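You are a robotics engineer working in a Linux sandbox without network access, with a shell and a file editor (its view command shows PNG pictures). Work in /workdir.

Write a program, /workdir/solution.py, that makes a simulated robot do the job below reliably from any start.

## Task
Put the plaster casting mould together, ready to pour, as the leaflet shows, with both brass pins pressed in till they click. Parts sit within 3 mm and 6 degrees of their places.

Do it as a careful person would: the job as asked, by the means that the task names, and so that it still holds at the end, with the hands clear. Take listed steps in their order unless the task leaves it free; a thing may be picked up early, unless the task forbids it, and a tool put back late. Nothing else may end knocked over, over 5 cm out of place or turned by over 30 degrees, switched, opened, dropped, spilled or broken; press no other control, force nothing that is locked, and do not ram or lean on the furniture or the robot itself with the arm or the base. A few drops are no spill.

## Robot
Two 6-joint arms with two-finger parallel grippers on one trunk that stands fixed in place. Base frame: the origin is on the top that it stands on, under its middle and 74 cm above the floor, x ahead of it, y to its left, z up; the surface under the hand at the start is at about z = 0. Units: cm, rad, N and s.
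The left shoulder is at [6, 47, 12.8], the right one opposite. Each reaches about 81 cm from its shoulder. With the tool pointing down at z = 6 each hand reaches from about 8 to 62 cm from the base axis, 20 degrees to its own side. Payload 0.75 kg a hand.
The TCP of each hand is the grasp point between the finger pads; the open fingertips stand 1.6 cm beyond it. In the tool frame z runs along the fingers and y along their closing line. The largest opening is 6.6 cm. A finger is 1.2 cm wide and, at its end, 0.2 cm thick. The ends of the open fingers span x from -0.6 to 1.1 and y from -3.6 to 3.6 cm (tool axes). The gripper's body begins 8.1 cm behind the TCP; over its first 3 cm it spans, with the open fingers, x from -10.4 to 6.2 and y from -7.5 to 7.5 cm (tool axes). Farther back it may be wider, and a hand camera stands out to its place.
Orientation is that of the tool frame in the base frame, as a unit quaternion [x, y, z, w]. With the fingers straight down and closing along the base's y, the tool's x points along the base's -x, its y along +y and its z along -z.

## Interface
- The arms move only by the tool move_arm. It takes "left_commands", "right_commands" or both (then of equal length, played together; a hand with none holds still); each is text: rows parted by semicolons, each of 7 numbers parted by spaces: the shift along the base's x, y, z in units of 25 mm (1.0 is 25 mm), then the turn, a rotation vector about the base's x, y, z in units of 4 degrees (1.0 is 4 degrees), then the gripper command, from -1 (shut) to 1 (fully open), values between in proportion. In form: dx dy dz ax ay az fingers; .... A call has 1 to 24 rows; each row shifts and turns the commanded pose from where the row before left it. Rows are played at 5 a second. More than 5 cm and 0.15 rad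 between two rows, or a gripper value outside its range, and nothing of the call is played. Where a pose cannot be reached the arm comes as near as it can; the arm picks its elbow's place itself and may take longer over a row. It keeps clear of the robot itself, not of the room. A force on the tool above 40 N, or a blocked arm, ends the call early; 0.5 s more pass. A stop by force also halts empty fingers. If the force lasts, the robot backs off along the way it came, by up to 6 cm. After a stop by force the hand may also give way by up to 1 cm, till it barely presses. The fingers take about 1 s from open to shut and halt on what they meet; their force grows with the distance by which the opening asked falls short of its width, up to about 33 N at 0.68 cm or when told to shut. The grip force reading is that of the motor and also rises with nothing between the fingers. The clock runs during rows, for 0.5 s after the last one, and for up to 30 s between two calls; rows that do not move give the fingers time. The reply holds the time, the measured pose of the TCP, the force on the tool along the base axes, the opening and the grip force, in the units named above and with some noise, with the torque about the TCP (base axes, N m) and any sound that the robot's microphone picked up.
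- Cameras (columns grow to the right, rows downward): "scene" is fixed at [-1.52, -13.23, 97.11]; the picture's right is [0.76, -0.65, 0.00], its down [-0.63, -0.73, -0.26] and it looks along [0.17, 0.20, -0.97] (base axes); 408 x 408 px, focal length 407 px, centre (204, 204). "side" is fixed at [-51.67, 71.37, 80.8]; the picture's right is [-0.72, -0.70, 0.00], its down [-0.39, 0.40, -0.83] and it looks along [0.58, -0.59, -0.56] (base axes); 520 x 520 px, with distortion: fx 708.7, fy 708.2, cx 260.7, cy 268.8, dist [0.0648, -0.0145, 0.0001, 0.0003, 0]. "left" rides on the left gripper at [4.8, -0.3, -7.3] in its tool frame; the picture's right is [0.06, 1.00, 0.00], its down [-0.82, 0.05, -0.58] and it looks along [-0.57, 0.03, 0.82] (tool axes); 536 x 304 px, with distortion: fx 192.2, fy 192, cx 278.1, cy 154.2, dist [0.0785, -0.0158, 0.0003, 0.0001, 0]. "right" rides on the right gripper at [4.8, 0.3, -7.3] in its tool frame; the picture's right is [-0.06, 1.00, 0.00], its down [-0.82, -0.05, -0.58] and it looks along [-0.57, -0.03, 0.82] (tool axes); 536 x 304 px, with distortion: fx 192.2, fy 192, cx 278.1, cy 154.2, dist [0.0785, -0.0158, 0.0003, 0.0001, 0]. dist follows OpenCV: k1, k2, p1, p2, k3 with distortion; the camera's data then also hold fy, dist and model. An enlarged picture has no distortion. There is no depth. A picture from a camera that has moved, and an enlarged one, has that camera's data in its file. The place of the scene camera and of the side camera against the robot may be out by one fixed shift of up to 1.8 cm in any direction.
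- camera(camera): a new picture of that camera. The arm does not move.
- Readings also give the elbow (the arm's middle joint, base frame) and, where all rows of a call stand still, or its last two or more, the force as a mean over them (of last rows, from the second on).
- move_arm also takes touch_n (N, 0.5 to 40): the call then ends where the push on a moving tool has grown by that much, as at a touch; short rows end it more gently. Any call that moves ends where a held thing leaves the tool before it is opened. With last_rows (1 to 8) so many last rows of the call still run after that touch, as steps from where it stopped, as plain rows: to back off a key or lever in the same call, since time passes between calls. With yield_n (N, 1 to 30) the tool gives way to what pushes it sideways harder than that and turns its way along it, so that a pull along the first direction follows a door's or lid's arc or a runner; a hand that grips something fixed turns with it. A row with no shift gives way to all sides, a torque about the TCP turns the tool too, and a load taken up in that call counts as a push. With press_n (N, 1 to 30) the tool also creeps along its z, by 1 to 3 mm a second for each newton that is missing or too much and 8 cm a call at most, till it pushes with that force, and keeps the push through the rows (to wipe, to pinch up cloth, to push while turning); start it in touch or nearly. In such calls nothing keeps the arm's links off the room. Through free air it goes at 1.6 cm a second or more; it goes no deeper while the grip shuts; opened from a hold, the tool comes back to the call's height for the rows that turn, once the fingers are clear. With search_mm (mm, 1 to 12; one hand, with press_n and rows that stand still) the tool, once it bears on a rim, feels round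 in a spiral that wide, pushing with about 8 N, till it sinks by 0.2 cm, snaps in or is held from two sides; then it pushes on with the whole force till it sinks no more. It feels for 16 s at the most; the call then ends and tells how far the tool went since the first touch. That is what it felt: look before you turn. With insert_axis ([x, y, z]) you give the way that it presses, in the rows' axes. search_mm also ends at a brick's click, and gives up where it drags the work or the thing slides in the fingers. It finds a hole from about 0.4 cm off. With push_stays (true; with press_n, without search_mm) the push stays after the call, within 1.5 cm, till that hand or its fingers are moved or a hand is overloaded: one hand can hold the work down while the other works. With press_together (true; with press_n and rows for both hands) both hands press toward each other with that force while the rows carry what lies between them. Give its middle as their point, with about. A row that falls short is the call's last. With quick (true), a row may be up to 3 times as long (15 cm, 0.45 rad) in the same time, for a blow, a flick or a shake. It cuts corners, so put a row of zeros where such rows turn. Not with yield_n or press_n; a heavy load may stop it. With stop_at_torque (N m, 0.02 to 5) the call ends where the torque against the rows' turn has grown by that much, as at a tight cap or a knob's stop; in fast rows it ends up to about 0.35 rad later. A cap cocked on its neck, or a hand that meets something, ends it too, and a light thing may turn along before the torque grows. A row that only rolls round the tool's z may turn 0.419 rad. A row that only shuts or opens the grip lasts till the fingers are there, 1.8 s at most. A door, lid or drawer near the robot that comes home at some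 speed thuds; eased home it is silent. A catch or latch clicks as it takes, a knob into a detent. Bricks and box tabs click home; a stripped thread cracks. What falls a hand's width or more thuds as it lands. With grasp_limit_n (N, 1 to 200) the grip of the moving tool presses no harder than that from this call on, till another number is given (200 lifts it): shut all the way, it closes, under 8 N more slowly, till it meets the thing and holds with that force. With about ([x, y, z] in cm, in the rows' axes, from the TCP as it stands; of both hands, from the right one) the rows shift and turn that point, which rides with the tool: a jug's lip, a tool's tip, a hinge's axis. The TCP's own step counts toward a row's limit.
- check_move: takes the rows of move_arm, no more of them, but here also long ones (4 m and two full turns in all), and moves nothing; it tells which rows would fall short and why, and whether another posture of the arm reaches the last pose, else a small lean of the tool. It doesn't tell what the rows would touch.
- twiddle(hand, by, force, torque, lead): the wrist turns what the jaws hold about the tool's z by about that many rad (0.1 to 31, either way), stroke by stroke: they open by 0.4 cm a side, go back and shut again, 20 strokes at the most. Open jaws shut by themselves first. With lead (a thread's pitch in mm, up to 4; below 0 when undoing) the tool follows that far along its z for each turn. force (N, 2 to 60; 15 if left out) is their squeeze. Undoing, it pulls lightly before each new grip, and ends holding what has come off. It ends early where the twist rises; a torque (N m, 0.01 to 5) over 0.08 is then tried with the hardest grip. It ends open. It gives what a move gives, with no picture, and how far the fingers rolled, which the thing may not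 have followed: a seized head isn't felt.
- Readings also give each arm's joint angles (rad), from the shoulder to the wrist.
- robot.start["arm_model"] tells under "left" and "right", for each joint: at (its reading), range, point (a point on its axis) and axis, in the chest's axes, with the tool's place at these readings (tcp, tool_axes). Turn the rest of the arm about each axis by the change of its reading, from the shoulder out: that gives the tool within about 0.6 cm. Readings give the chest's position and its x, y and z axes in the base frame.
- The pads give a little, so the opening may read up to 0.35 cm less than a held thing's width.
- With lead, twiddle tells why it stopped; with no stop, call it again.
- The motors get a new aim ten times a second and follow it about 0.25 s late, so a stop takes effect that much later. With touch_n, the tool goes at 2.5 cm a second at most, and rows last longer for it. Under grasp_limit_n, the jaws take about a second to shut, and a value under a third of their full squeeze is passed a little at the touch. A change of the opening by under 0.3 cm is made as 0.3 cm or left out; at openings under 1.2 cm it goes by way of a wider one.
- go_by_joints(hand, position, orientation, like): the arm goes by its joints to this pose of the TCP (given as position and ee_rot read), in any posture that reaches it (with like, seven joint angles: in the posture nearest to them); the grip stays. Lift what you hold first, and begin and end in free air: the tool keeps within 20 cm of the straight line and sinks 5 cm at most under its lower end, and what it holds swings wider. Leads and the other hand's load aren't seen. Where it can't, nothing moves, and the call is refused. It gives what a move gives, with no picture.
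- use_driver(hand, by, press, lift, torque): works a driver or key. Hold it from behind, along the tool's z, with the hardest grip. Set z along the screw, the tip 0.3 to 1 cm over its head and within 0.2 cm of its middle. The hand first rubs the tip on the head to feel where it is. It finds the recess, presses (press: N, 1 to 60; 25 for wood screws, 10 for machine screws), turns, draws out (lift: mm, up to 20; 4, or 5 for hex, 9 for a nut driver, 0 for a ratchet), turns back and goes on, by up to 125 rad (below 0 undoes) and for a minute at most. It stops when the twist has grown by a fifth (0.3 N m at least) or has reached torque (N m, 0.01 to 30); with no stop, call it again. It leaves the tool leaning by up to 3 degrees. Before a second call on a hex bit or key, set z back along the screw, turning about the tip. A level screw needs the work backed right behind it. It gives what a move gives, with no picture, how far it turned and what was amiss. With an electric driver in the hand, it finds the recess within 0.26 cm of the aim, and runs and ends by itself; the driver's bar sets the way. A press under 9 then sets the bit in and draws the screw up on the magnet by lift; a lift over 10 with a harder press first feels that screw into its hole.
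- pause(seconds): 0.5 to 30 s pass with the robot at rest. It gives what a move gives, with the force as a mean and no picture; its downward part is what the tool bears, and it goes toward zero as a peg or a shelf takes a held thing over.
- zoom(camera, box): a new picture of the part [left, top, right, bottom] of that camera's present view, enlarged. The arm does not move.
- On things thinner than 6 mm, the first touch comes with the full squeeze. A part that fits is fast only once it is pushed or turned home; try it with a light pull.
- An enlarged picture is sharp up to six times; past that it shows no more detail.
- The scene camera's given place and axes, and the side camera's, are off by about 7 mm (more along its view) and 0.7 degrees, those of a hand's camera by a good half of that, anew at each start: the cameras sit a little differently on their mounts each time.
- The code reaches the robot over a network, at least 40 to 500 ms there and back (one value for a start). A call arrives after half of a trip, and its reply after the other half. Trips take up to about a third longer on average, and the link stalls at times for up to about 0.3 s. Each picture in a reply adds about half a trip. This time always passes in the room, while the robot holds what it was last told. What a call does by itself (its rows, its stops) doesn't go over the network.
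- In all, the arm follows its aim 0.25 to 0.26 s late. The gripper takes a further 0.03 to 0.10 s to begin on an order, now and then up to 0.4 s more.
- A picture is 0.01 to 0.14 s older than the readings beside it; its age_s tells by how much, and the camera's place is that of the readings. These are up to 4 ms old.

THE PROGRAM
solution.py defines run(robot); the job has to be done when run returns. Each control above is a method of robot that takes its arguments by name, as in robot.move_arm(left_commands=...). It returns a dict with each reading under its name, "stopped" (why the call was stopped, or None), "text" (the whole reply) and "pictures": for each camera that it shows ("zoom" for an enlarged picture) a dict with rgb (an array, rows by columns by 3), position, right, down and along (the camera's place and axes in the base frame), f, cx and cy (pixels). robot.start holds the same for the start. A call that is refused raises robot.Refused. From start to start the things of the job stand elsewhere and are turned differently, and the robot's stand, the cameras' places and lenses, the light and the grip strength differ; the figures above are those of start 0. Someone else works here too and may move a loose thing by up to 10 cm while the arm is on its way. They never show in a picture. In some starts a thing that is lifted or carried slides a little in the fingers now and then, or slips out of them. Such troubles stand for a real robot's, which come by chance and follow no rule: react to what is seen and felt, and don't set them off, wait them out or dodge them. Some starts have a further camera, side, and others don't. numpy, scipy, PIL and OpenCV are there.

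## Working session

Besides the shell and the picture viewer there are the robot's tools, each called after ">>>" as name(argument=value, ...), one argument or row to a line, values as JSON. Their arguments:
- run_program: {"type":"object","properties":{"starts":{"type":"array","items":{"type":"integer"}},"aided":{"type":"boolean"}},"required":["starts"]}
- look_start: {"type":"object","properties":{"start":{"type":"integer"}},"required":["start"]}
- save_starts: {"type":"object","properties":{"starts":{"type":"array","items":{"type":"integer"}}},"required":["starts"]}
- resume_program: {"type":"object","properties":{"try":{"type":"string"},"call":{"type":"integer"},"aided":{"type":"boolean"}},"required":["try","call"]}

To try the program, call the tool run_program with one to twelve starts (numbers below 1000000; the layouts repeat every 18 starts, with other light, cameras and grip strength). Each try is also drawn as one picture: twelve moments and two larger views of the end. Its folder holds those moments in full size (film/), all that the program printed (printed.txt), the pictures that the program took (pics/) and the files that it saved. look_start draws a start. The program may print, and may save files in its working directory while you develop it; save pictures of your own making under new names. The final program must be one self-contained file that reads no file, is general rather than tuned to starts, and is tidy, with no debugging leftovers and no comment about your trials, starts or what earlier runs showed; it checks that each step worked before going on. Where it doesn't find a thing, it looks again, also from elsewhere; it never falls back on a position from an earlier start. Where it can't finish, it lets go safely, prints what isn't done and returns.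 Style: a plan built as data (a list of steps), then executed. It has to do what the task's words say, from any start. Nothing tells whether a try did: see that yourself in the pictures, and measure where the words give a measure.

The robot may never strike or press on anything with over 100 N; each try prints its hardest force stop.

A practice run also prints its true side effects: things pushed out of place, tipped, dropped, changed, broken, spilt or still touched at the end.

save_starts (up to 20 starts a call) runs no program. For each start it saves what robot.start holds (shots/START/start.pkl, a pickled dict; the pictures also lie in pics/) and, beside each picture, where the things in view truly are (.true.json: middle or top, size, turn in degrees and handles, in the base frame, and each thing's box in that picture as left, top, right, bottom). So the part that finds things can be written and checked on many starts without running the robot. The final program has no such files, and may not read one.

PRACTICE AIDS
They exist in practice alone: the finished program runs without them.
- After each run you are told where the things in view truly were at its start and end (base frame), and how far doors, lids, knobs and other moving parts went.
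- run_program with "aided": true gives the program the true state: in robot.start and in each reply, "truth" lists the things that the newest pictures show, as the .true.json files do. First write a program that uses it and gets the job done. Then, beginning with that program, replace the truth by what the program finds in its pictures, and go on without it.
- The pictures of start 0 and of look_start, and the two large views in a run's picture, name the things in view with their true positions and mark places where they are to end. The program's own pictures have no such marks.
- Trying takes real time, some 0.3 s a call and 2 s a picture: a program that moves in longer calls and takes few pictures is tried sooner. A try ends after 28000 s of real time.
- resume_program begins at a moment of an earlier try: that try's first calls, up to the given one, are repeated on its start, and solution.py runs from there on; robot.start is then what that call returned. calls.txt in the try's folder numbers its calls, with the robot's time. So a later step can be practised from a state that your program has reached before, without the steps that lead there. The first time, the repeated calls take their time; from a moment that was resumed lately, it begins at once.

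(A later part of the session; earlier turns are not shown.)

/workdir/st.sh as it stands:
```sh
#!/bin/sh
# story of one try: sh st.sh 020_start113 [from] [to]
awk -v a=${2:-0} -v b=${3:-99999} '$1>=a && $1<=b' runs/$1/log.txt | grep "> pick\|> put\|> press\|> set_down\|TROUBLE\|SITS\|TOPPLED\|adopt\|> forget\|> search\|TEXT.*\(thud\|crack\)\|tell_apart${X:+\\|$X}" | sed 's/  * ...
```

>>> run_program(
  starts=[200,201,202,203,204,205,206,207,208,209,210,211],
  aided=true,
)

```text
start 200: the program ran to its end; ended at 1028 s after 610 calls; force stops 0; side effects: none; picture: runs/023_start200/film.png
truly, at the start (base frame, cm): mould foot middle [15.0, -2.5, 2.6], turned -90.0 degrees; mould half middle [4.6, -23.0, 6.1], turned 37.0 degrees; seam clamp middle [28.9, 28.7, 3.2], turned -174.0 degrees; mould half middle [3.9, 21.7, 6.0], turned -87.0 degrees; seam clamp middle [20.2, 27.2, 3.2], turned -130.0 degrees; plaster collar middle [30.6, -25.8, 2.8], turned 13.0 degrees; slip funnel middle [18.5, -22.0, 3.6], turned 67.0 degrees; locating pin middle [28.7, -14.1, 1.8], turned 101.0 degrees; locating pin middle [26.1, -6.0, 1.8], turned -128.0 degrees; mould leaflet middle [49.3, 9.6, 13.3], turned -90.0 degrees; mould ware board middle [19.0, -2.5, 1.9], turned -90.0 degrees; blue towel middle [37.7, 44.1, 1.9], its own corners [[43.4, 52.3, 0.1], [48.4, 37.6, 0.2], [38.8, 36.6, 2.9], [26.3, 48.1, 0.1]], 25% lying open
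truly, at the end (base frame, cm): mould foot middle [15.0, -2.5, 2.6], turned -90.0 degrees; mould half middle [14.9, 1.0, 9.1], turned 90.0 degrees; seam clamp middle [9.8, -2.6, 7.8], turned -90.0 degrees; mould half middle [14.9, -6.0, 9.1], turned -90.0 degrees; seam clamp middle [20.1, -2.5, 7.8], turned -91.0 degrees; plaster collar middle [14.9, -2.6, 15.1], turned -13.0 degrees; slip funnel middle [14.9, -2.7, 17.1], turned 55.0 degrees; locating pin middle [15.0, -7.9, 4.6], turned 28.0 degrees; locating pin middle [15.0, 2.9, 4.6], turned 60.0 degrees; teal t-shirt middle [31.8, -51.5, 3.5], its own corners (two of the hem, then the upper outer ends) [[23.8, -50.9, 0.2], [31.7, -48.9, 0.1], [33.6, -61.3, 0.1], [25.8, -44.2, 0.3]], the middle of its top edge [41.1, -56.7, 0.2], 18% lying open; blue towel middle [37.7, 44.1, 1.9], its own corners [[43.4, 52.3, 0.1], [48.4, 37.6, 0.2], [38.8, 36.6, 2.9], [26.3, 48.1, 0.1]], 25% lying open
The mould is together and ready to pour.
cpu 110

start 201: the program ran to its end; ended at 1085 s after 641 calls; force stops 0; side effects: none; picture: runs/023_start201/film.png
truly, at the start (base frame, cm): mould foot middle [15.0, -2.5, 2.6], turned -90.0 degrees; mould half middle [10.1, -27.1, 6.3], turned -30.0 degrees; seam clamp middle [30.0, 33.5, 2.0], turned -68.0 degrees; mould half middle [14.8, 26.3, 6.3], turned 145.0 degrees; seam clamp middle [28.2, 24.8, 3.2], turned -82.0 degrees; plaster collar middle [33.5, -3.5, 2.4], turned 82.0 degrees; slip funnel middle [29.0, -26.1, 3.6], turned -161.0 degrees; locating pin middle [13.4, -12.6, 1.8], turned 161.0 degrees; locating pin middle [15.9, -16.4, 1.8], turned 175.0 degrees; mould leaflet middle [49.6, 2.7, 13.3], turned -89.0 degrees; mould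 ware board middle [19.0, -2.5, 1.9], turned -90.0 degrees; blue towel middle [37.7, 44.1, 1.9], its own corners [[43.4, 52.3, 0.1], [48.4, 37.6, 0.2], [38.8, 36.6, 2.9], [26.3, 48.1, 0.1]], 25% lying open; teal t-shirt middle [31.8, -51.5, 3.5], its own corners (two of the hem, then the upper outer ends) [[23.8, -50.9, 0.2], [31.7, -48.9, 0.1], [33.6, -61.3, 0.1], [25.8, -44.2, 0.3]], the middle of its top edge [41.1, -56.7, 0.2], 18% lying open
truly, at the end (base frame, cm): mould foot middle [15.0, -2.5, 2.6], turned -90.0 degrees; mould half middle [14.9, 1.1, 9.1], turned 91.0 degrees; seam clamp middle [9.9, -2.4, 7.8], turned 90.0 degrees; mould half middle [15.0, -5.9, 9.1], turned -89.0 degrees; seam clamp middle [20.2, -2.3, 7.8], turned 90.0 degrees; plaster collar middle [15.0, -2.5, 15.1], turned -171.0 degrees; slip funnel middle [14.9, -2.6, 17.1], turned 147.0 degrees; locating pin middle [15.0, -7.9, 4.6], turned -16.0 degrees; locating pin middle [15.0, 2.9, 4.6], turned 34.0 degrees; teal t-shirt middle [31.8, -51.5, 3.5], its own corners (two of the hem, then the upper outer ends) [[23.8, -50.9, 0.2], [31.7, -48.9, 0.1], [33.6, -61.3, 0.1], [25.8, -44.2, 0.3]], the middle of its top edge [41.1, -56.7, 0.2], 18% lying open; blue towel middle [37.7, 44.1, 1.9], its own corners [[43.4, 52.3, 0.1], [48.4, 37.6, 0.2], [38.8, 36.6, 2.9], [26.3, 48.1, 0.1]], 25% lying open; folded teal t-shirt middle [15.5, -76.8, 3.1], turned -89.0 degrees; folded teal t-shirt middle [16.3, -76.3, 1.0], turned -91.0 degrees
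The mould is together and ready to pour.
cpu 117

start 202: the program ran to its end; ended at 1200 s after 633 calls; force stops 0; side effects: none; picture: runs/023_start202/film.png
truly, at the start (base frame, cm): mould foot middle [15.6, -11.3, 2.6], turned -91.0 degrees; mould half middle [14.0, -25.0, 6.3], turned -90.0 degrees; seam clamp middle [7.2, 25.9, 3.2], turned -175.0 degrees; mould half middle [17.3, 25.5, 6.3], turned 130.0 degrees; seam clamp middle [31.8, 34.2, 1.6], turned -4.0 degrees; plaster collar middle [29.7, -19.5, 2.8], turned -96.0 degrees; slip funnel middle [27.5, -11.0, 4.2], turned -90.0 degrees; locating pin middle [19.4, 3.9, 1.8], turned 138.0 degrees; locating pin middle [8.1, 0.2, 1.8], turned -167.0 degrees; mould leaflet middle [49.2, 3.3, 13.3], turned -87.0 degrees; mould ware board middle [19.0, -2.5, 1.9], turned -90.0 degrees; blue towel middle [37.7, 44.1, 1.9], its own corners [[43.4, 52.3, 0.1], [48.4, 37.6, 0.2], [38.8, 36.6, 2.9], [26.3, 48.1, 0.1]], 25% lying open
truly, at the end (base frame, cm): mould foot middle [15.6, -11.2, 2.6], turned -91.0 degrees; mould half middle [15.7, -7.6, 9.1], turned 88.0 degrees; seam clamp middle [10.4, -10.9, 7.8], turned -94.0 degrees; mould half middle [15.4, -14.6, 9.1], turned -92.0 degrees; seam clamp middle [20.6, -11.3, 7.8], turned 89.0 degrees; plaster collar middle [15.5, -11.1, 15.1], turned -90.0 degrees; slip funnel middle [15.6, -11.0, 17.1], turned -104.0 degrees; locating pin middle [15.7, -5.8, 4.6], turned 15.0 degrees; locating pin middle [15.4, -16.6, 4.6], turned 18.0 degrees; teal t-shirt middle [31.8, -51.5, 3.5], its own corners (two of the hem, then the upper outer ends) [[23.8, -50.9, 0.2], [31.7, -48.9, 0.1], [33.6, -61.3, 0.1], [25.8, -44.2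, 0.3]], the middle of its top edge [41.1, -56.7, 0.2], 18% lying open; blue towel middle [37.7, 44.1, 1.9], its own corners [[43.4, 52.3, 0.1], [48.4, 37.6, 0.2], [38.8, 36.6, 2.9], [26.3, 48.1, 0.1]], 25% lying open; folded teal t-shirt middle [15.5, -76.8, 3.1], turned -89.0 degrees; folded teal t-shirt middle [16.3, -76.3, 1.0], turned -91.0 degrees
The mould is together and ready to pour.
cpu 120

start 203: the program ran to its end; ended at 392 s after 187 calls; force stops 0; side effects: none; picture: runs/023_start203/film.png
truly, at the start (base frame, cm): mould foot middle [16.6, -12.5, 2.6], turned 1.0 degrees; mould half middle [15.0, -24.8, 6.3], turned -90.0 degrees; seam clamp middle [22.0, 14.7, 3.2], turned 43.0 degrees; mould half middle [18.5, 26.8, 6.3], turned 120.0 degrees; seam clamp middle [9.4, 14.0, 3.2], turned 31.0 degrees; plaster collar middle [28.3, -26.9, 2.8], turned 145.0 degrees; slip funnel middle [31.9, -15.2, 3.6], turned -112.0 degrees; locating pin middle [18.2, -0.3, 1.8], turned -161.0 degrees; locating pin middle [25.2, -3.7, 1.8], turned 163.0 degrees; mould leaflet middle [48.8, -2.5, 13.3], turned -84.0 degrees; mould ware board middle [20.0, -2.3, 1.9], turned -90.0 degrees; blue towel middle [37.7, 44.1, 1.9], its own corners [[43.4, 52.3, 0.1], [48.4, 37.6, 0.2], [38.8, 36.6, 2.9], [26.3, 48.1, 0.1]], 25% lying open; teal t-shirt middle [31.8, -51.5, 3.5], its own corners (two of the hem, then the upper outer ends) [[23.8, -50.9, 0.2], [31.7, -48.9, 0.1], [33.6, -61.3, 0.1], [25.8, -44.2, 0.3]], the middle of its top edge [41.1, -56.7, 0.2], 18% lying open
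truly, at the end (base frame, cm): mould foot middle [16.6, -12.5, 2.6], turned 1.0 degrees; mould half middle [15.0, -24.8, 6.3], turned -90.0 degrees; seam clamp middle [22.0, 14.7, 3.2], turned 43.0 degrees; mould half middle [18.5, 26.8, 6.3], turned 120.0 degrees; seam clamp middle [9.4, 14.0, 3.2], turned 31.0 degrees; plaster collar middle [28.3, -26.9, 2.8], turned 145.0 degrees; slip funnel middle [31.9, -15.2, 3.6], turned -112.0 degrees; locating pin middle [10.6, -5.3, 1.8], turned -87.0 degrees; locating pin middle [22.0, -12.4, 4.6], turned 47.0 degrees; teal t-shirt middle [31.8, -51.5, 3.5], its own corners (two of the hem, then the upper outer ends) [[23.8, -50.9, 0.2], [31.7, -48.9, 0.1], [33.6, -61.3, 0.1], [25.8, -44.2, 0.3]], the middle of its top edge [41.1, -56.7, 0.2], 18% lying open; blue towel middle [37.7, 44.1, 1.9], its own corners [[43.4, 52.3, 0.1], [48.4, 37.6, 0.2], [38.8, 36.6, 2.9], [26.3, 48.1, 0.1]], 25% lying open; folded teal t-shirt middle [15.5, -76.8, 3.1], turned -89.0 degrees; folded teal t-shirt middle [16.3, -76.3, 1.0], turned -91.0 degrees
Looking afresh, since the pin is not where it was thought to be
Looking afresh, since no way was found to bring the second pin
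Looking afresh, since no way was found to bring the second pin
Looking afresh, since no way was found to bring the second pin
Looking afresh, since no way was found to bring the second pin
Looking afresh, since no way was found to bring the second pin
Looking afresh, since no way was found to bring the second pin
Giving up: no way was found to bring the second pin
Not done: second pin, first half, second half, first clamp, second clamp, collar, funnel
cpu 73

start 204: the program ran to its end; ended at 1287 s after 646 calls; force stops 0; side effects: none; picture: runs/023_start204/film.png
truly, at the start (base frame, cm): mould foot middle [55.5, -7.8, 2.6], turned 90.0 degrees; mould half middle [61.3, 8.2, 6.3], turned -128.0 degrees; seam clamp middle [41.6, -26.2, 3.2], turned -166.0 degrees; mould half middle [61.0, -32.7, 6.3], turned -152.0 degrees; seam clamp middle [39.9, -47.0, 0.9], turned -25.0 degrees; plaster collar middle [46.2, 10.2, 2.8], turned 0.0 degrees; slip funnel middle [39.3, -14.1, 3.6], turned 19.0 degrees; locating pin middle [35.4, -14.0, 0.6], turned 63.0 degrees; locating pin middle [43.9, 16.3, 1.8], turned 39.0 degrees; folded teal t-shirt middle [54.6, 66.8, 3.1], turned 91.0 degrees; folded teal t-shirt middle [53.7, 66.3, 1.0], turned 89.0 degrees; teal t-shirt middle [38.2, 41.5, 3.5], its own corners (two of the hem, then the upper outer ends) [[46.2, 40.9, 0.2], [38.3, 38.9, 0.1], [36.4, 51.3, 0.1], [44.2, 34.1, 0.3]], the middle of its top edge [28.9, 46.7, 0.2], 18% lying open; blue towel middle [32.3, -54.2, 1.9], its own corners [[26.6, -62.3, 0.1], [21.6, -47.6, 0.2], [31.1, -46.7, 2.8], [43.7, -58.5, 0.1]], 26% lying open; mould ware board middle [51.5, -7.8, 1.9], turned 90.0 degrees; mould leaflet middle [22.6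, -2.5, 13.3], turned 91.0 degrees
truly, at the end (base frame, cm): mould foot middle [55.5, -7.8, 2.6], turned 90.0 degrees; mould half middle [55.5, -11.2, 9.1], turned -90.0 degrees; seam clamp middle [50.4, -7.8, 7.8], turned 90.0 degrees; mould half middle [55.6, -4.2, 9.1], turned 90.0 degrees; seam clamp middle [40.2, -44.4, 0.9], turned -14.0 degrees; plaster collar middle [46.3, 10.2, 2.8], turned 0.0 degrees; slip funnel middle [51.7, 17.8, 3.6], turned -3.0 degrees; locating pin middle [55.5, -13.2, 4.6], turned 141.0 degrees; locating pin middle [55.5, -2.4, 4.6], turned 179.0 degrees; blue towel middle [32.3, -54.2, 1.8], its own corners [[26.6, -62.3, 0.1], [21.6, -47.6, 0.2], [31.0, -46.6, 2.8], [43.7, -58.6, 0.2]], 26% lying open; folded teal t-shirt middle [54.6, 66.8, 3.1], turned 91.0 degrees; teal t-shirt middle [38.2, 41.5, 3.5], its own corners (two of the hem, then the upper outer ends) [[46.2, 40.9, 0.2], [38.3, 38.9, 0.1], [36.4, 51.3, 0.1], [44.2, 34.1, 0.3]], the middle of its top edge [28.9, 46.7, 0.2], 18% lying open; folded teal t-shirt middle [53.7, 66.3, 1.0], turned 89.0 degrees
Looking afresh, since the right arm was stopped: stopped in row 1 (right hand): the held thing left the tool; the commanded pose is now the measured one
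Looking afresh, since the clamp is not where it was thought to be
Looking afresh, since the clamp is not where it was thought to be
Looking afresh, since the clamp is not where it was thought to be
Looking afresh, since the clamp is not where it was thought to be
Looking afresh, since the clamp is not where it was thought to be
Looking afresh, since the clamp is not where it was thought to be
Giving up: the clamp is not where it was thought to be
Not done: second clamp, collar, funnel
cpu 373

start 205: the program ran to its end; ended at 1484 s after 750 calls; force stops 0; side effects: none; picture: runs/023_start205/film.png
truly, at the start (base frame, cm): mould foot middle [55.8, -6.4, 2.6], turned 89.0 degrees; mould half middle [69.2, 11.7, 5.6], turned -59.0 degrees; seam clamp middle [52.8, -22.8, 3.2], turned -52.0 degrees; mould half middle [63.7, -30.4, 6.3], turned -88.0 degrees; seam clamp middle [39.7, -44.5, 1.6], turned -84.0 degrees; plaster collar middle [52.8, 7.6, 2.8], turned 3.0 degrees; slip funnel middle [41.4, 9.0, 3.6], turned -98.0 degrees; locating pin middle [46.7, -11.7, 1.8], turned -23.0 degrees; locating pin middle [42.2, -13.2, 3.4], turned 89.0 degrees; mould leaflet middle [24.5, -1.0, 13.3], turned 83.0 degrees; mould ware board middle [51.8, -6.3, 1.9], turned 89.0 degrees; blue towel middle [32.2, -54.1, 1.9], its own corners [[26.6, -62.3, 0.1], [21.6, -47.6, 0.2], [31.2, -46.6, 2.9], [43.7, -58.1, 0.1]], 25% lying open
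truly, at the end (base frame, cm): mould foot middle [55.8, -6.4, 2.6], turned 90.0 degrees; mould half middle [55.8, -9.9, 9.1], turned -91.0 degrees; seam clamp middle [50.8, -6.3, 7.8], turned -91.0 degrees; mould half middle [55.9, -2.9, 9.1], turned 89.0 degrees; seam clamp middle [61.0, -6.6, 7.8], turned 89.0 degrees; plaster collar middle [55.9, -6.4, 15.1], turned 46.0 degrees; slip funnel middle [56.0, -6.3, 17.1], turned -125.0 degrees; locating pin middle [55.8, -11.8, 4.6], turned 162.0 degrees; locating pin middle [55.9, -1.0, 4.6], turned 15.0 degrees; blue towel middle [32.2, -54.1, 1.9], its own corners [[26.6, -62.3, 0.1], [21.6, -47.6, 0.2], [31.2, -46.6, 2.9], [43.7, -58.1, 0.1]], 25% lying open; folded teal t-shirt middle [54.6, 66.8, 3.1], turned 91.0 degrees; teal t-shirt middle [38.2, 41.5, 3.5], its own corners (two of the hem, then the upper outer ends) [[46.2, 40.9, 0.2], [38.3, 38.9, 0.1], [36.4, 51.3, 0.1], [44.2, 34.1, 0.3]], the middle of its top edge [28.9, 46.7, 0.2], 18% lying open; folded teal t-shirt middle [53.7, 66.3, 1.0], turned 89.0 degrees
Looking afresh, since the pin has gone from under the hand
The mould is together and ready to pour.
cpu 131

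start 206: the program ran to its end; ended at 1542 s after 849 calls; force stops 0; side effects: none; picture: runs/023_start206/film.png
truly, at the start (base frame, cm): mould foot middle [15.0, -2.5, 2.6], turned -90.0 degrees; mould half middle [6.3, -18.1, 6.3], turned -128.0 degrees; seam clamp middle [20.6, 14.6, 3.2], turned 41.0 degrees; mould half middle [7.3, 25.9, 6.3], turned 50.0 degrees; seam clamp middle [26.6, 32.8, 2.0], turned -175.0 degrees; plaster collar middle [21.3, -23.5, 2.8], turned 73.0 degrees; slip funnel middle [29.1, -6.4, 3.6], turned 114.0 degrees; locating pin middle [20.4, -14.2, 1.8], turned 143.0 degrees; locating pin middle [25.1, 0.1, 1.8], turned -148.0 degrees; mould leaflet middle [46.8, -6.2, 13.3], turned -96.0 degrees; mould ware board middle [19.0, -2.5, 1.9], turned -90.0 degrees; blue towel middle [37.7, 44.1, 1.9], its own corners [[43.4, 52.3, 0.1], [48.4, 37.6, 0.2], [38.8, 36.6, 2.9], [26.3, 48.1, 0.1]], 25% lying open
truly, at the end (base frame, cm): mould foot middle [15.0, -2.5, 2.6], turned -90.0 degrees; mould half middle [15.0, -6.0, 9.1], turned -90.0 degrees; seam clamp middle [20.1, -2.5, 7.8], turned 90.0 degrees; mould half middle [15.1, 1.0, 9.1], turned 90.0 degrees; seam clamp middle [9.9, -2.5, 7.8], turned -90.0 degrees; plaster collar middle [15.0, -2.4, 15.1], turned 25.0 degrees; slip funnel middle [15.0, -2.4, 17.1], turned -58.0 degrees; locating pin middle [15.0, -7.9, 4.6], turned -87.0 degrees; locating pin middle [15.0, 2.9, 4.6], turned 43.0 degrees; teal t-shirt middle [31.8, -51.5, 3.5], its own corners (two of the hem, then the upper outer ends) [[23.8, -50.9, 0.2], [31.7, -48.9, 0.1], [33.6, -61.3, 0.1], [25.8, -44.1, 0.3]], the middle of its top edge [41.1, -56.7, 0.2], 18% lying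 open; blue towel middle [37.7, 44.1, 1.9], its own corners [[43.4, 52.3, 0.1], [48.4, 37.6, 0.2], [38.8, 36.6, 2.9], [26.3, 48.1, 0.1]], 25% lying open; folded teal t-shirt middle [15.5, -76.8, 3.1], turned -89.0 degrees; folded teal t-shirt middle [16.4, -76.3, 1.0], turned -91.0 degrees
Looking afresh, since the left arm was stopped: stopped in row 9 (left hand): the held thing left the tool; the commanded pose is now the measured one
Looking afresh, since the half has slid in the right hand
Looking afresh, since the right arm was stopped: stopped in row 9 (right hand): the held thing left the tool; the commanded pose is now the measured one
The mould is together and ready to pour.
cpu 145

start 207: the program ran to its end; ended at 1302 s after 745 calls; force stops 0; side effects: none; picture: runs/023_start207/film.png
truly, at the start (base frame, cm): mould foot middle [56.9, -7.4, 2.6], turned 88.0 degrees; mould half middle [65.3, 17.4, 6.3], turned 0.0 degrees; seam clamp middle [40.6, -38.0, 3.2], turned -16.0 degrees; mould half middle [46.4, -29.0, 6.3], turned -134.0 degrees; seam clamp middle [59.5, -39.9, 3.2], turned -164.0 degrees; plaster collar middle [67.8, 5.1, 2.4], turned 95.0 degrees; slip funnel middle [50.6, 12.4, 3.6], turned -4.0 degrees; locating pin middle [41.1, 14.9, 1.8], turned 44.0 degrees; locating pin middle [39.0, -3.7, 0.6], turned 177.0 degrees; mould leaflet middle [23.0, 2.0, 13.3], turned 90.0 degrees; mould ware board middle [52.9, -7.2, 1.9], turned 88.0 degrees; blue towel middle [32.2, -54.1, 1.9], its own corners [[26.6, -62.3, 0.1], [21.6, -47.6, 0.2], [31.2, -46.6, 2.9], [43.7, -58.1, 0.1]], 25% lying open; teal t-shirt middle [38.2, 41.5, 3.5], its own corners (two of the hem, then the upper outer ends) [[46.2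, 40.9, 0.2], [38.3, 38.9, 0.1], [36.4, 51.3, 0.1], [44.2, 34.1, 0.3]], the middle of its top edge [28.9, 46.7, 0.2], 18% lying open
truly, at the end (base frame, cm): mould foot middle [56.9, -7.4, 2.6], turned 88.0 degrees; mould half middle [56.6, -10.8, 9.1], turned -92.0 degrees; seam clamp middle [61.9, -7.4, 7.8], turned 87.0 degrees; mould half middle [56.9, -3.8, 9.1], turned 88.0 degrees; seam clamp middle [51.7, -7.1, 7.8], turned -92.0 degrees; plaster collar middle [56.7, -7.3, 15.1], turned 67.0 degrees; slip funnel middle [56.7, -7.4, 17.1], turned -3.0 degrees; locating pin middle [57.1, -2.0, 4.6], turned 105.0 degrees; locating pin middle [56.6, -12.7, 4.6], turned 147.0 degrees; blue towel middle [32.2, -54.1, 1.9], its own corners [[26.6, -62.3, 0.1], [21.6, -47.6, 0.2], [31.2, -46.6, 2.9], [43.7, -58.1, 0.1]], 25% lying open; folded teal t-shirt middle [54.6, 66.8, 3.1], turned 91.0 degrees; teal t-shirt middle [38.2, 41.5, 3.5], its own corners (two of the hem, then the upper outer ends) [[46.2, 40.9, 0.2], [38.3, 38.9, 0.1], [36.4, 51.3, 0.1], [44.2, 34.1, 0.3]], the middle of its top edge [28.9, 46.7, 0.2], 18% lying open; folded teal t-shirt middle [53.7, 66.3, 1.0], turned 89.0 degrees
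Looking afresh, since the funnel cannot be put in as it is held
The mould is together and ready to pour.
cpu 129

start 208: the program ran to its end; ended at 1017 s after 582 calls; force stops 0; side effects: none; picture: runs/023_start208/film.png
truly, at the start (base frame, cm): mould foot middle [15.0, -2.5, 2.6], turned -90.0 degrees; mould half middle [2.3, -21.0, 5.7], turned 118.0 degrees; seam clamp middle [3.5, 26.7, 1.5], turned -120.0 degrees; mould half middle [16.3, 14.3, 6.3], turned 32.0 degrees; seam clamp middle [29.8, 27.5, 3.2], turned 121.0 degrees; plaster collar middle [31.5, -25.6, 2.8], turned -161.0 degrees; slip funnel middle [18.7, -24.6, 3.6], turned 27.0 degrees; locating pin middle [31.6, -18.2, 1.8], turned 119.0 degrees; locating pin middle [31.4, -12.5, 1.8], turned -141.0 degrees; mould leaflet middle [46.3, 6.6, 13.3], turned -90.0 degrees; mould ware board middle [19.0, -2.5, 1.9], turned -90.0 degrees; blue towel middle [37.7, 44.1, 1.9], its own corners [[43.4, 52.3, 0.1], [48.4, 37.6, 0.2], [38.8, 36.6, 2.9], [26.3, 48.1, 0.1]], 25% lying open; teal t-shirt middle [31.8, -51.5, 3.5], its own corners (two of the hem, then the upper outer ends) [[23.8, -50.9, 0.2], [31.7, -48.9, 0.1], [33.6, -61.3, 0.1], [25.8, -44.2, 0.3]], the middle of its top edge [41.1, -56.7, 0.2], 18% lying open
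truly, at the end (base frame, cm): mould foot middle [15.0, -2.6, 2.6], turned -90.0 degrees; mould half middle [15.0, -6.0, 9.1], turned -90.0 degrees; seam clamp middle [20.0, -2.4, 7.8], turned -89.0 degrees; mould half middle [15.0, 1.1, 9.1], turned 90.0 degrees; seam clamp middle [10.0, -2.4, 7.8], turned -90.0 degrees; plaster collar middle [15.1, -2.6, 15.1], turned 148.0 degrees; slip funnel middle [15.2, -2.6, 17.1], turned -19.0 degrees; locating pin middle [15.0, 2.9, 4.6], turned -16.0 degrees; locating pin middle [15.0, -7.9, 4.6], turned -60.0 degrees; teal t-shirt middle [31.8, -51.5, 3.5], its own corners (two of the hem, then the upper outer ends) [[23.8, -50.9, 0.2], [31.7, -48.9, 0.1], [33.6, -61.3, 0.1], [25.8, -44.2, 0.3]], the middle of its top edge [41.1, -56.7, 0.2], 18% lying open; blue towel middle [37.7, 44.1, 1.9], its own corners [[43.4, 52.3, 0.1], [48.4, 37.6, 0.2], [38.8, 36.6, 2.9], [26.3, 48.1, 0.1]], 25% lying open; folded teal t-shirt middle [15.5, -76.8, 3.1], turned -89.0 degrees; folded teal t-shirt middle [16.3, -76.3, 1.0], turned -91.0 degrees
The mould is together and ready to pour.
cpu 115

start 209: the program ran to its end; ended at 1105 s after 678 calls; force stops 0; side effects: none; picture: runs/023_start209/film.png
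truly, at the start (base frame, cm): mould foot middle [15.0, -2.5, 2.6], turned -90.0 degrees; mould half middle [20.7, -23.6, 6.3], turned -58.0 degrees; seam clamp middle [31.6, 22.8, 3.2], turned -75.0 degrees; mould half middle [17.5, 27.5, 6.3], turned 136.0 degrees; seam clamp middle [1.6, 24.9, 0.9], turned -102.0 degrees; plaster collar middle [33.5, -24.5, 2.4], turned -2.0 degrees; slip funnel middle [34.9, -12.1, 1.8], turned -153.0 degrees; locating pin middle [7.0, -12.4, 1.8], turned -162.0 degrees; locating pin middle [33.1, -1.3, 0.6], turned 2.0 degrees; mould leaflet middle [48.4, -8.1, 13.3], turned -91.0 degrees; mould ware board middle [19.0, -2.5, 1.9], turned -90.0 degrees; blue towel middle [37.7, 44.1, 1.9], its own corners [[43.4, 52.3, 0.1], [48.4, 37.6, 0.2], [38.8, 36.6, 2.9], [26.3, 48.1, 0.1]], 25% lying open
truly, at the end (base frame, cm): mould foot middle [15.0, -2.4, 2.6], turned -90.0 degrees; mould half middle [15.0, -5.9, 9.1], turned -90.0 degrees; seam clamp middle [9.7, -2.3, 7.8], turned 90.0 degrees; mould half middle [15.1, 1.1, 9.1], turned 90.0 degrees; seam clamp middle [20.2, -2.4, 7.8], turned -90.0 degrees; plaster collar middle [15.0, -2.3, 15.1], turned -169.0 degrees; slip funnel middle [15.2, -2.3, 17.1], turned -26.0 degrees; locating pin middle [15.0, -7.8, 4.6], turned -16.0 degrees; locating pin middle [15.0, 3.0, 4.7], turned -18.0 degrees; teal t-shirt middle [31.8, -51.5, 3.5], its own corners (two of the hem, then the upper outer ends) [[23.8, -50.9, 0.2], [31.7, -48.9, 0.1], [33.6, -61.3, 0.1], [25.8, -44.2, 0.3]], the middle of its top edge [41.1, -56.7, 0.2], 18% lying open; blue towel middle [37.7, 44.1, 1.9], its own corners [[43.4, 52.3, 0.1], [48.4, 37.6, 0.2], [38.8, 36.6, 2.9], [26.3, 48.1, 0.1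]], 25% lying open
The mould is together and ready to pour.
cpu 119

start 210: the program ran to its end; ended at 1298 s after 658 calls; force stops 0; side effects: none; picture: runs/023_start210/film.png
truly, at the start (base frame, cm): mould foot middle [17.0, 2.4, 2.6], turned -13.0 degrees; mould half middle [14.4, -25.6, 6.3], turned 96.0 degrees; seam clamp middle [29.6, 19.8, 3.2], turned -125.0 degrees; mould half middle [19.4, 19.1, 6.3], turned 11.0 degrees; seam clamp middle [13.2, 34.3, 1.6], turned 122.0 degrees; plaster collar middle [27.0, -21.5, 2.8], turned -90.0 degrees; slip funnel middle [18.4, -16.5, 3.6], turned -73.0 degrees; locating pin middle [27.6, -15.0, 1.8], turned -141.0 degrees; locating pin middle [4.1, -12.4, 0.6], turned -171.0 degrees; mould leaflet middle [46.2, -12.6, 13.3], turned -92.0 degrees; mould ware board middle [19.0, -2.5, 1.9], turned -90.0 degrees; blue towel middle [37.7, 44.1, 1.9], its own corners [[43.4, 52.3, 0.1], [48.4, 37.6, 0.2], [38.8, 36.6, 2.9], [26.3, 48.1, 0.1]], 25% lying open
truly, at the end (base frame, cm): mould foot middle [15.3, 2.7, 2.6], turned -12.0 degrees; mould half middle [19.3, -2.8, 8.1], turned -102.0 degrees; seam clamp middle [29.6, 19.8, 3.2], turned -125.0 degrees; mould half middle [11.6, 4.2, 10.0], turned 160.0 degrees; seam clamp middle [13.2, 34.3, 1.6], turned 122.0 degrees; plaster collar middle [27.0, -21.6, 2.8], turned -90.0 degrees; slip funnel middle [18.4, -16.5, 3.6], turned -73.0 degrees; locating pin middle [20.6, 1.6, 4.6], turned 91.0 degrees; locating pin middle [10.0, 4.0, 4.6], turned -9.0 degrees; teal t-shirt middle [31.8, -51.5, 3.5], its own corners (two of the hem, then the upper outer ends) [[23.8, -50.9, 0.2], [31.7, -48.9, 0.1], [33.6, -61.3, 0.1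], [25.8, -44.2, 0.3]], the middle of its top edge [41.1, -56.7, 0.2], 18% lying open; blue towel middle [37.7, 44.1, 1.9], its own corners [[43.4, 52.3, 0.1], [48.4, 37.6, 0.2], [38.8, 36.6, 2.9], [26.3, 48.1, 0.1]], 25% lying open; folded teal t-shirt middle [15.5, -76.8, 3.1], turned -89.0 degrees; folded teal t-shirt middle [16.3, -76.3, 1.0], turned -91.0 degrees
Looking afresh, since the half has not stayed where it was put
Looking afresh, since the left arm was stopped: it fell short
Looking afresh, since the left arm was stopped: it fell short
Looking afresh, since the left arm was stopped: it fell short
Giving up: the first half cannot be made to sit right
Not done: first half, second half, first clamp, second clamp, collar, funnel
cpu 533

start 211: the program ran to its end; ended at 1082 s after 649 calls; force stops 0; side effects: none; picture: runs/023_start211/film.png
truly, at the start (base frame, cm): mould foot middle [15.8, -2.3, 2.6], turned -91.0 degrees; mould half middle [14.6, -24.8, 6.3], turned -91.0 degrees; seam clamp middle [30.4, 22.8, 3.2], turned 54.0 degrees; mould half middle [16.6, 23.6, 6.3], turned 124.0 degrees; seam clamp middle [4.2, 12.0, 1.6], turned -162.0 degrees; plaster collar middle [11.1, -16.1, 2.8], turned 102.0 degrees; slip funnel middle [33.7, -10.1, 2.5], turned -98.0 degrees; locating pin middle [22.8, -14.4, 1.8], turned 67.0 degrees; locating pin middle [16.4, -17.1, 1.8], turned -128.0 degrees; mould leaflet middle [48.4, -4.3, 13.3], turned -93.0 degrees; mould ware board middle [19.8, -2.3, 1.9], turned -91.0 degrees; blue towel middle [37.7, 44.1, 1.9], its own corners [[43.4, 52.3, 0.1], [48.4, 37.6, 0.2], [38.8, 36.6, 2.9], [26.3, 48.1, 0.1]], 25% lying open; teal t-shirt middle [31.8, -51.5, 3.5], its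 own corners (two of the hem, then the upper outer ends) [[23.8, -50.9, 0.2], [31.7, -48.9, 0.1], [33.6, -61.3, 0.1], [25.8, -44.2, 0.3]], the middle of its top edge [41.1, -56.7, 0.2], 18% lying open
truly, at the end (base frame, cm): mould foot middle [15.8, -2.3, 2.6], turned -91.0 degrees; mould half middle [15.6, -5.7, 9.1], turned -91.0 degrees; seam clamp middle [10.7, -2.2, 7.8], turned -91.0 degrees; mould half middle [15.9, 1.2, 9.1], turned 89.0 degrees; seam clamp middle [20.8, -2.4, 7.8], turned -90.0 degrees; plaster collar middle [15.8, -2.3, 15.1], turned 103.0 degrees; slip funnel middle [15.8, -2.4, 17.1], turned -10.0 degrees; locating pin middle [15.8, 3.1, 4.6], turned -30.0 degrees; locating pin middle [15.7, -7.7, 4.6], turned -20.0 degrees; teal t-shirt middle [31.8, -51.5, 3.5], its own corners (two of the hem, then the upper outer ends) [[23.8, -50.9, 0.2], [31.7, -48.9, 0.1], [33.6, -61.3, 0.1], [25.8, -44.2, 0.3]], the middle of its top edge [41.1, -56.7, 0.2], 18% lying open; blue towel middle [37.7, 44.1, 1.9], its own corners [[43.4, 52.3, 0.1], [48.4, 37.6, 0.2], [38.8, 36.6, 2.9], [26.3, 48.1, 0.1]], 25% lying open
The mould is together and ready to pour.
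cpu 115
```

```bash
cd /workdir; sh st.sh 023_start203 | tail -16; echo; sh st.sh 023_start204 450| tail -40; echo; sh st.sh 023_start210 200 | tail -42
```

```text
33 (pin@[17.7 -0. 1.8] cost 1.7 left lean 47 w1.2 )
41 > forget pin@[17.7 -0.1 1.8]
41 TROUBLE the pin is not where it was thought to be
49 adopt pin@[10.1 -5.2 1.4] tilt 90
49 (pin@[24.7 -3.5 1.8] cost 6.2 left lean 70 w1.2 )
68 > put left G([21.61 -12.31 2.61])
105 SITS first pin [0.2 0.2 4.5] 0.3deg TRUE [0. -0. 5.] t0
105 > press pin@[21.6 -12.3 5. ]
122 SITS first pin [0. 0. 0.] 0.0deg TRUE [0. -1. -0.] t0
125 TROUBLE no way was found to bring the second pin
135 TROUBLE no way was found to bring the second pin
145 TROUBLE no way was found to bring the second pin
155 TROUBLE no way was found to bring the second pin
165 TROUBLE no way was found to bring the second pin
175 TROUBLE no way was found to bring the second pin
185 TROUBLE no way was found to bring the second pin

461 > put right G([50.76 -7.67 5.75])
501 SITS first clamp [-0.4 -1. -0.3] 0.3deg TRUE [-0. -0. 0.] t0
501 (clamp@[40.3 -46.9 0.9] cost 20.7 right lean 105 w3.1 stop P([45.9 -26.6 2.1]
517 > set_down right 181 poses
518 TROUBLE the right arm  1 (right hand): the held thing left the tool
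519 > forget clamp@[40.5 -46.9 5. ]
528 tell_apart scene clamp@[40.8 -44.4 1. ] [-0.24 -0.97 -0.01] -> [-0.24 -0.97 -0.01] 
528 adopt clamp@[40.8 -44.4 1. ] tilt 91
528 (clamp@[40.7 -44.4 0.9] cost 15.4 right lean 90 w4.0 stop P([44.2 -33.7 2.8]
533 > forget clamp@[40.7 -44.4 0.9]
533 TROUBLE the clamp is not where it was thought to be
548 tell_apart side clamp@[51.1 -7.3 8.1] [-0.01 -0.01 1. ] -> [-0.01 -0.01 1. ] ambiguous
548 adopt clamp@[51.1 -7.3 8.1] tilt 1
554 > forget clamp@[52.7 -4.5 10.6]
554 TROUBLE the clamp is not where it was thought to be
565 tell_apart scene clamp@[53.3 -6. 15.8] [0.38 0.16 0.91] -> [0.38 0.16 0.91] ambiguous
565 adopt clamp@[53.3 -6. 15.8] tilt 25
569 > forget clamp@[53.2 -6.1 15.5]
569 TROUBLE the clamp is not where it was thought to be
583 tell_apart side clamp@[51.1 -7.3 8.1] [-0.01 -0.02 1. ] -> [-0.01 -0.02 1. ] ambiguous
583 adopt clamp@[51.1 -7.3 8.1] tilt 1
588 > forget clamp@[52.7 -4.5 10.6]
588 TROUBLE the clamp is not where it was thought to be
604 tell_apart side clamp@[51.1 -7.4 8.1] [-0.02 -0.01 1. ] -> [-0.02 -0.01 1. ] ambiguous
604 adopt clamp@[51.1 -7.4 8.1] tilt 1
609 > forget clamp@[52.7 -4.5 10.5]
609 TROUBLE the clamp is not where it was thought to be
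620 tell_apart scene clamp@[52.7 -6.8 11.8] [-0.01 1. 0. ] -> [-0.05 -0.01 1. ] ambiguous
620 adopt clamp@[52.7 -6.8 11.8] tilt 3
624 > forget clamp@[53.5 -6.4 13.3]
624 TROUBLE the clamp is not where it was thought to be
639 tell_apart side clamp@[51. -7.5 8. ] [0.01 0.01 1. ] -> [0.01 0.01 1. ] ambiguous
639 adopt clamp@[51. -7.5 8. ] tilt 1
644 > forget clamp@[52.6 -4.9 10.4]
644 TROUBLE the clamp is not where it was thought to be

222 > put left G([21.6 1.25 2.61])
265 SITS second pin [-0. -0.4 5.6] 1.1deg TRUE [-0. 1. 5.] t179
265 > press pin@[21.6 1.3 5.2]
282 SITS second pin [0. 0. 0.] 0.0deg TRUE [-0. 0. 0.] t180
282 (half@[13.9 -25.6 6.3] cost 0.3 right lean 20 w5.2 )
301 > put right G([16.29 2.41 4. ])
357 > forget half@[12.9 3.1 9.1]
357 TROUBLE the half has not stayed where it was put
374 > search [half]
383 adopt half@[-6.7 -13.2 2. ] tilt 119
384 (half@[18.6 19.1 6.3] cost 6.4 left lean 40 w2.6 )
405 > put left G([14.56 2.77 4. ])
470 TROUBLE the left arm was stopped: it fell short
472 TROUBLE the left arm was stopped: it fell short
474 TROUBLE the left arm was stopped: it fell short
476 > set_down left
503 > forget half@[-7.2 -14.3 1.4]
508 > search [half]
517 adopt half@[-6.9 -13.8 2. ] tilt 119
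518 (half@[26.2 15.7 6.3] cost 1.0 left lean 20 w5.2 )
537 > put left G([14.62 2.76 4. ])
584 SITS first half [3.7 -6.5 11.5] 13.8deg TRUE [5. -7. 12.] t12
584 (half@[11. 4.2 10.2] cost 0.1 left lean 30 w5.2 )
604 > put left G([14.67 2.77 4. ])
655 SITS first half [3.4 -5.6 8.9] 13.5deg TRUE [4. -7. 9.] t11
```

View /workdir/runs/023_start203/film.png

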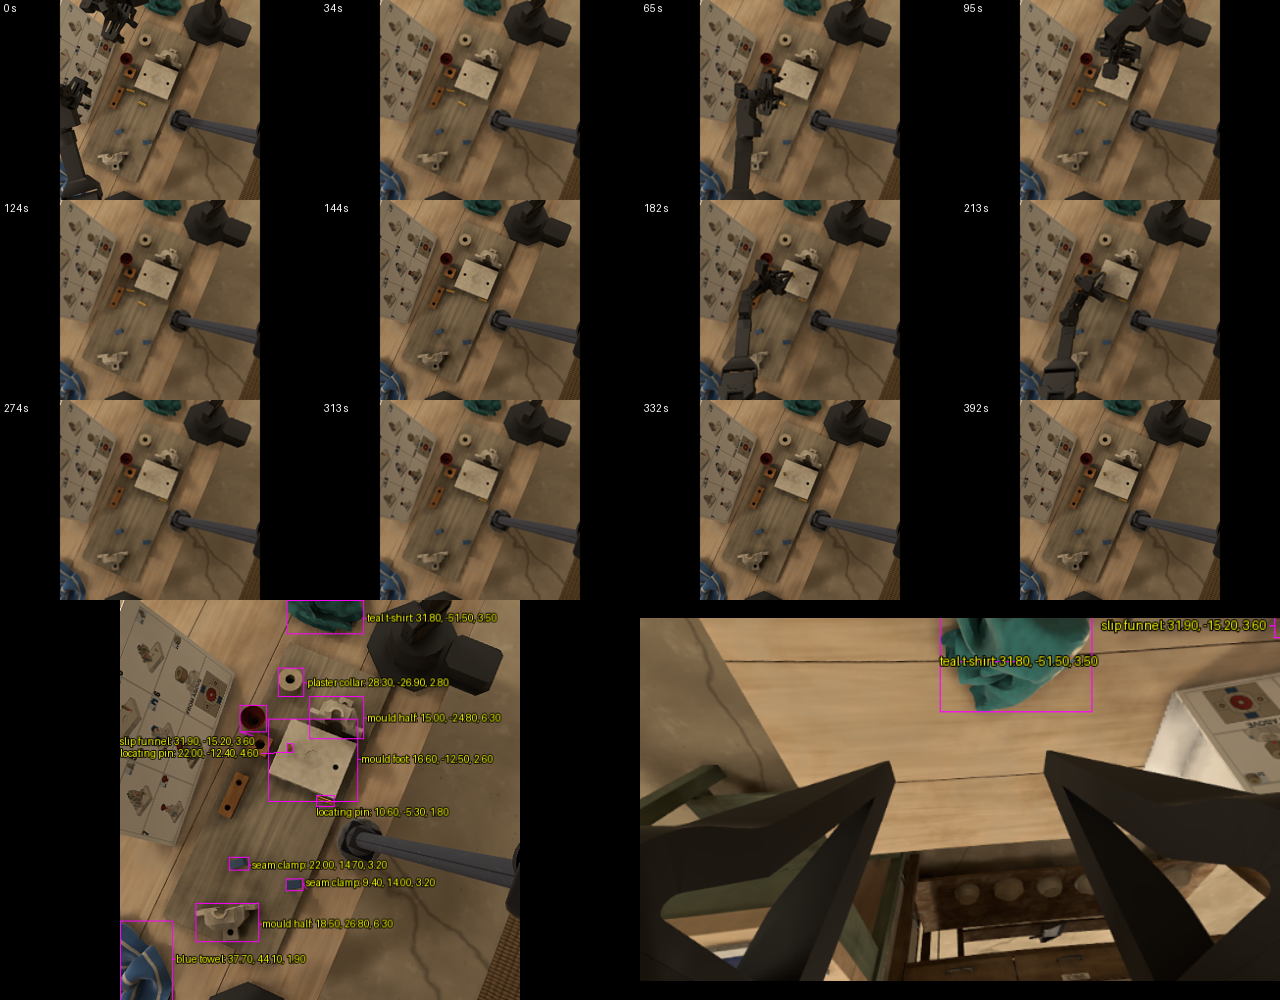

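```bash
cd /workdir && cat t41.py; ls runs/023_start203/world*; python3 t41.py runs/023_start203/world0135.pkl pin 1
```

```text
from dev import *
import sim,types
things,cloth,start=sim.load(sys.argv[1]); d=pickle.load(open(sys.argv[1],'rb'))
job=Job(types.SimpleNamespace(start=start,Refused=Exception),PLAN); w=job.world; w.heaps=lambda:cloth
for k,p in things: w.things.append(w.belief.add(Thing(sim.KINDS[k],p),spread(.1,.01)))
for a,(q,o,*_) in zip(w.arms,d['arms']): a.calibrated=True; a.q=q; a.offsets=o
t=w.all_of(sim.KINDS[sys.argv[2]])[int(sys.argv[3])]; T=Terrain(w.obstacles([t])); print(t.middle,'in board',moved(inverse(w.board.pose),t.middle),'axis',w.board.pose[:3,:3].T@t.pose[:3,2])
for a in w.arms:
    sp=Space(a,T); V=variants(t.kind); c=sp.rate_grasps(t.kind,t.kind.grasps,t.pose)
    for k in np.argsort(c.ravel())[:8]:
        v,g=np.unravel_index(k,c.shape); g_=t.kind.grasps[g]; tool=t.pose@V[v]@g_.pose
        if np.isfinite(c[v,g]): print(a.name,f'c{c[v,g]:.1f}+{g_.cost:.1f} lean{np.degrees(np.arccos(-g_.pose[2,2])):.0f} w{g_.width}',sim.why(sp,tool,g_,LIFT),'z',w.board.pose[:3,:3].T@tool[:3,2],'x',w.board.pose[:3,:3].T@tool[:3,0])
runs/023_start203/world0033.pkl
runs/023_start203/world0041.pkl
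runs/023_start203/world0049.pkl
runs/023_start203/world0125.pkl
runs/023_start203/world0132.pkl
runs/023_start203/world0135.pkl
runs/023_start203/world0142.pkl
runs/023_start203/world0145.pkl
runs/023_start203/world0152.pkl
runs/023_start203/world0155.pkl
runs/023_start203/world0162.pkl
runs/023_start203/world0165.pkl
runs/023_start203/world0172.pkl
runs/023_start203/world0175.pkl
runs/023_start203/world0182.pkl
runs/023_start203/world0185.pkl
[10.13 -5.18  1.79] in board [ 2.91 -9.5   1.79] axis [-0.07  1.    0.01]
```

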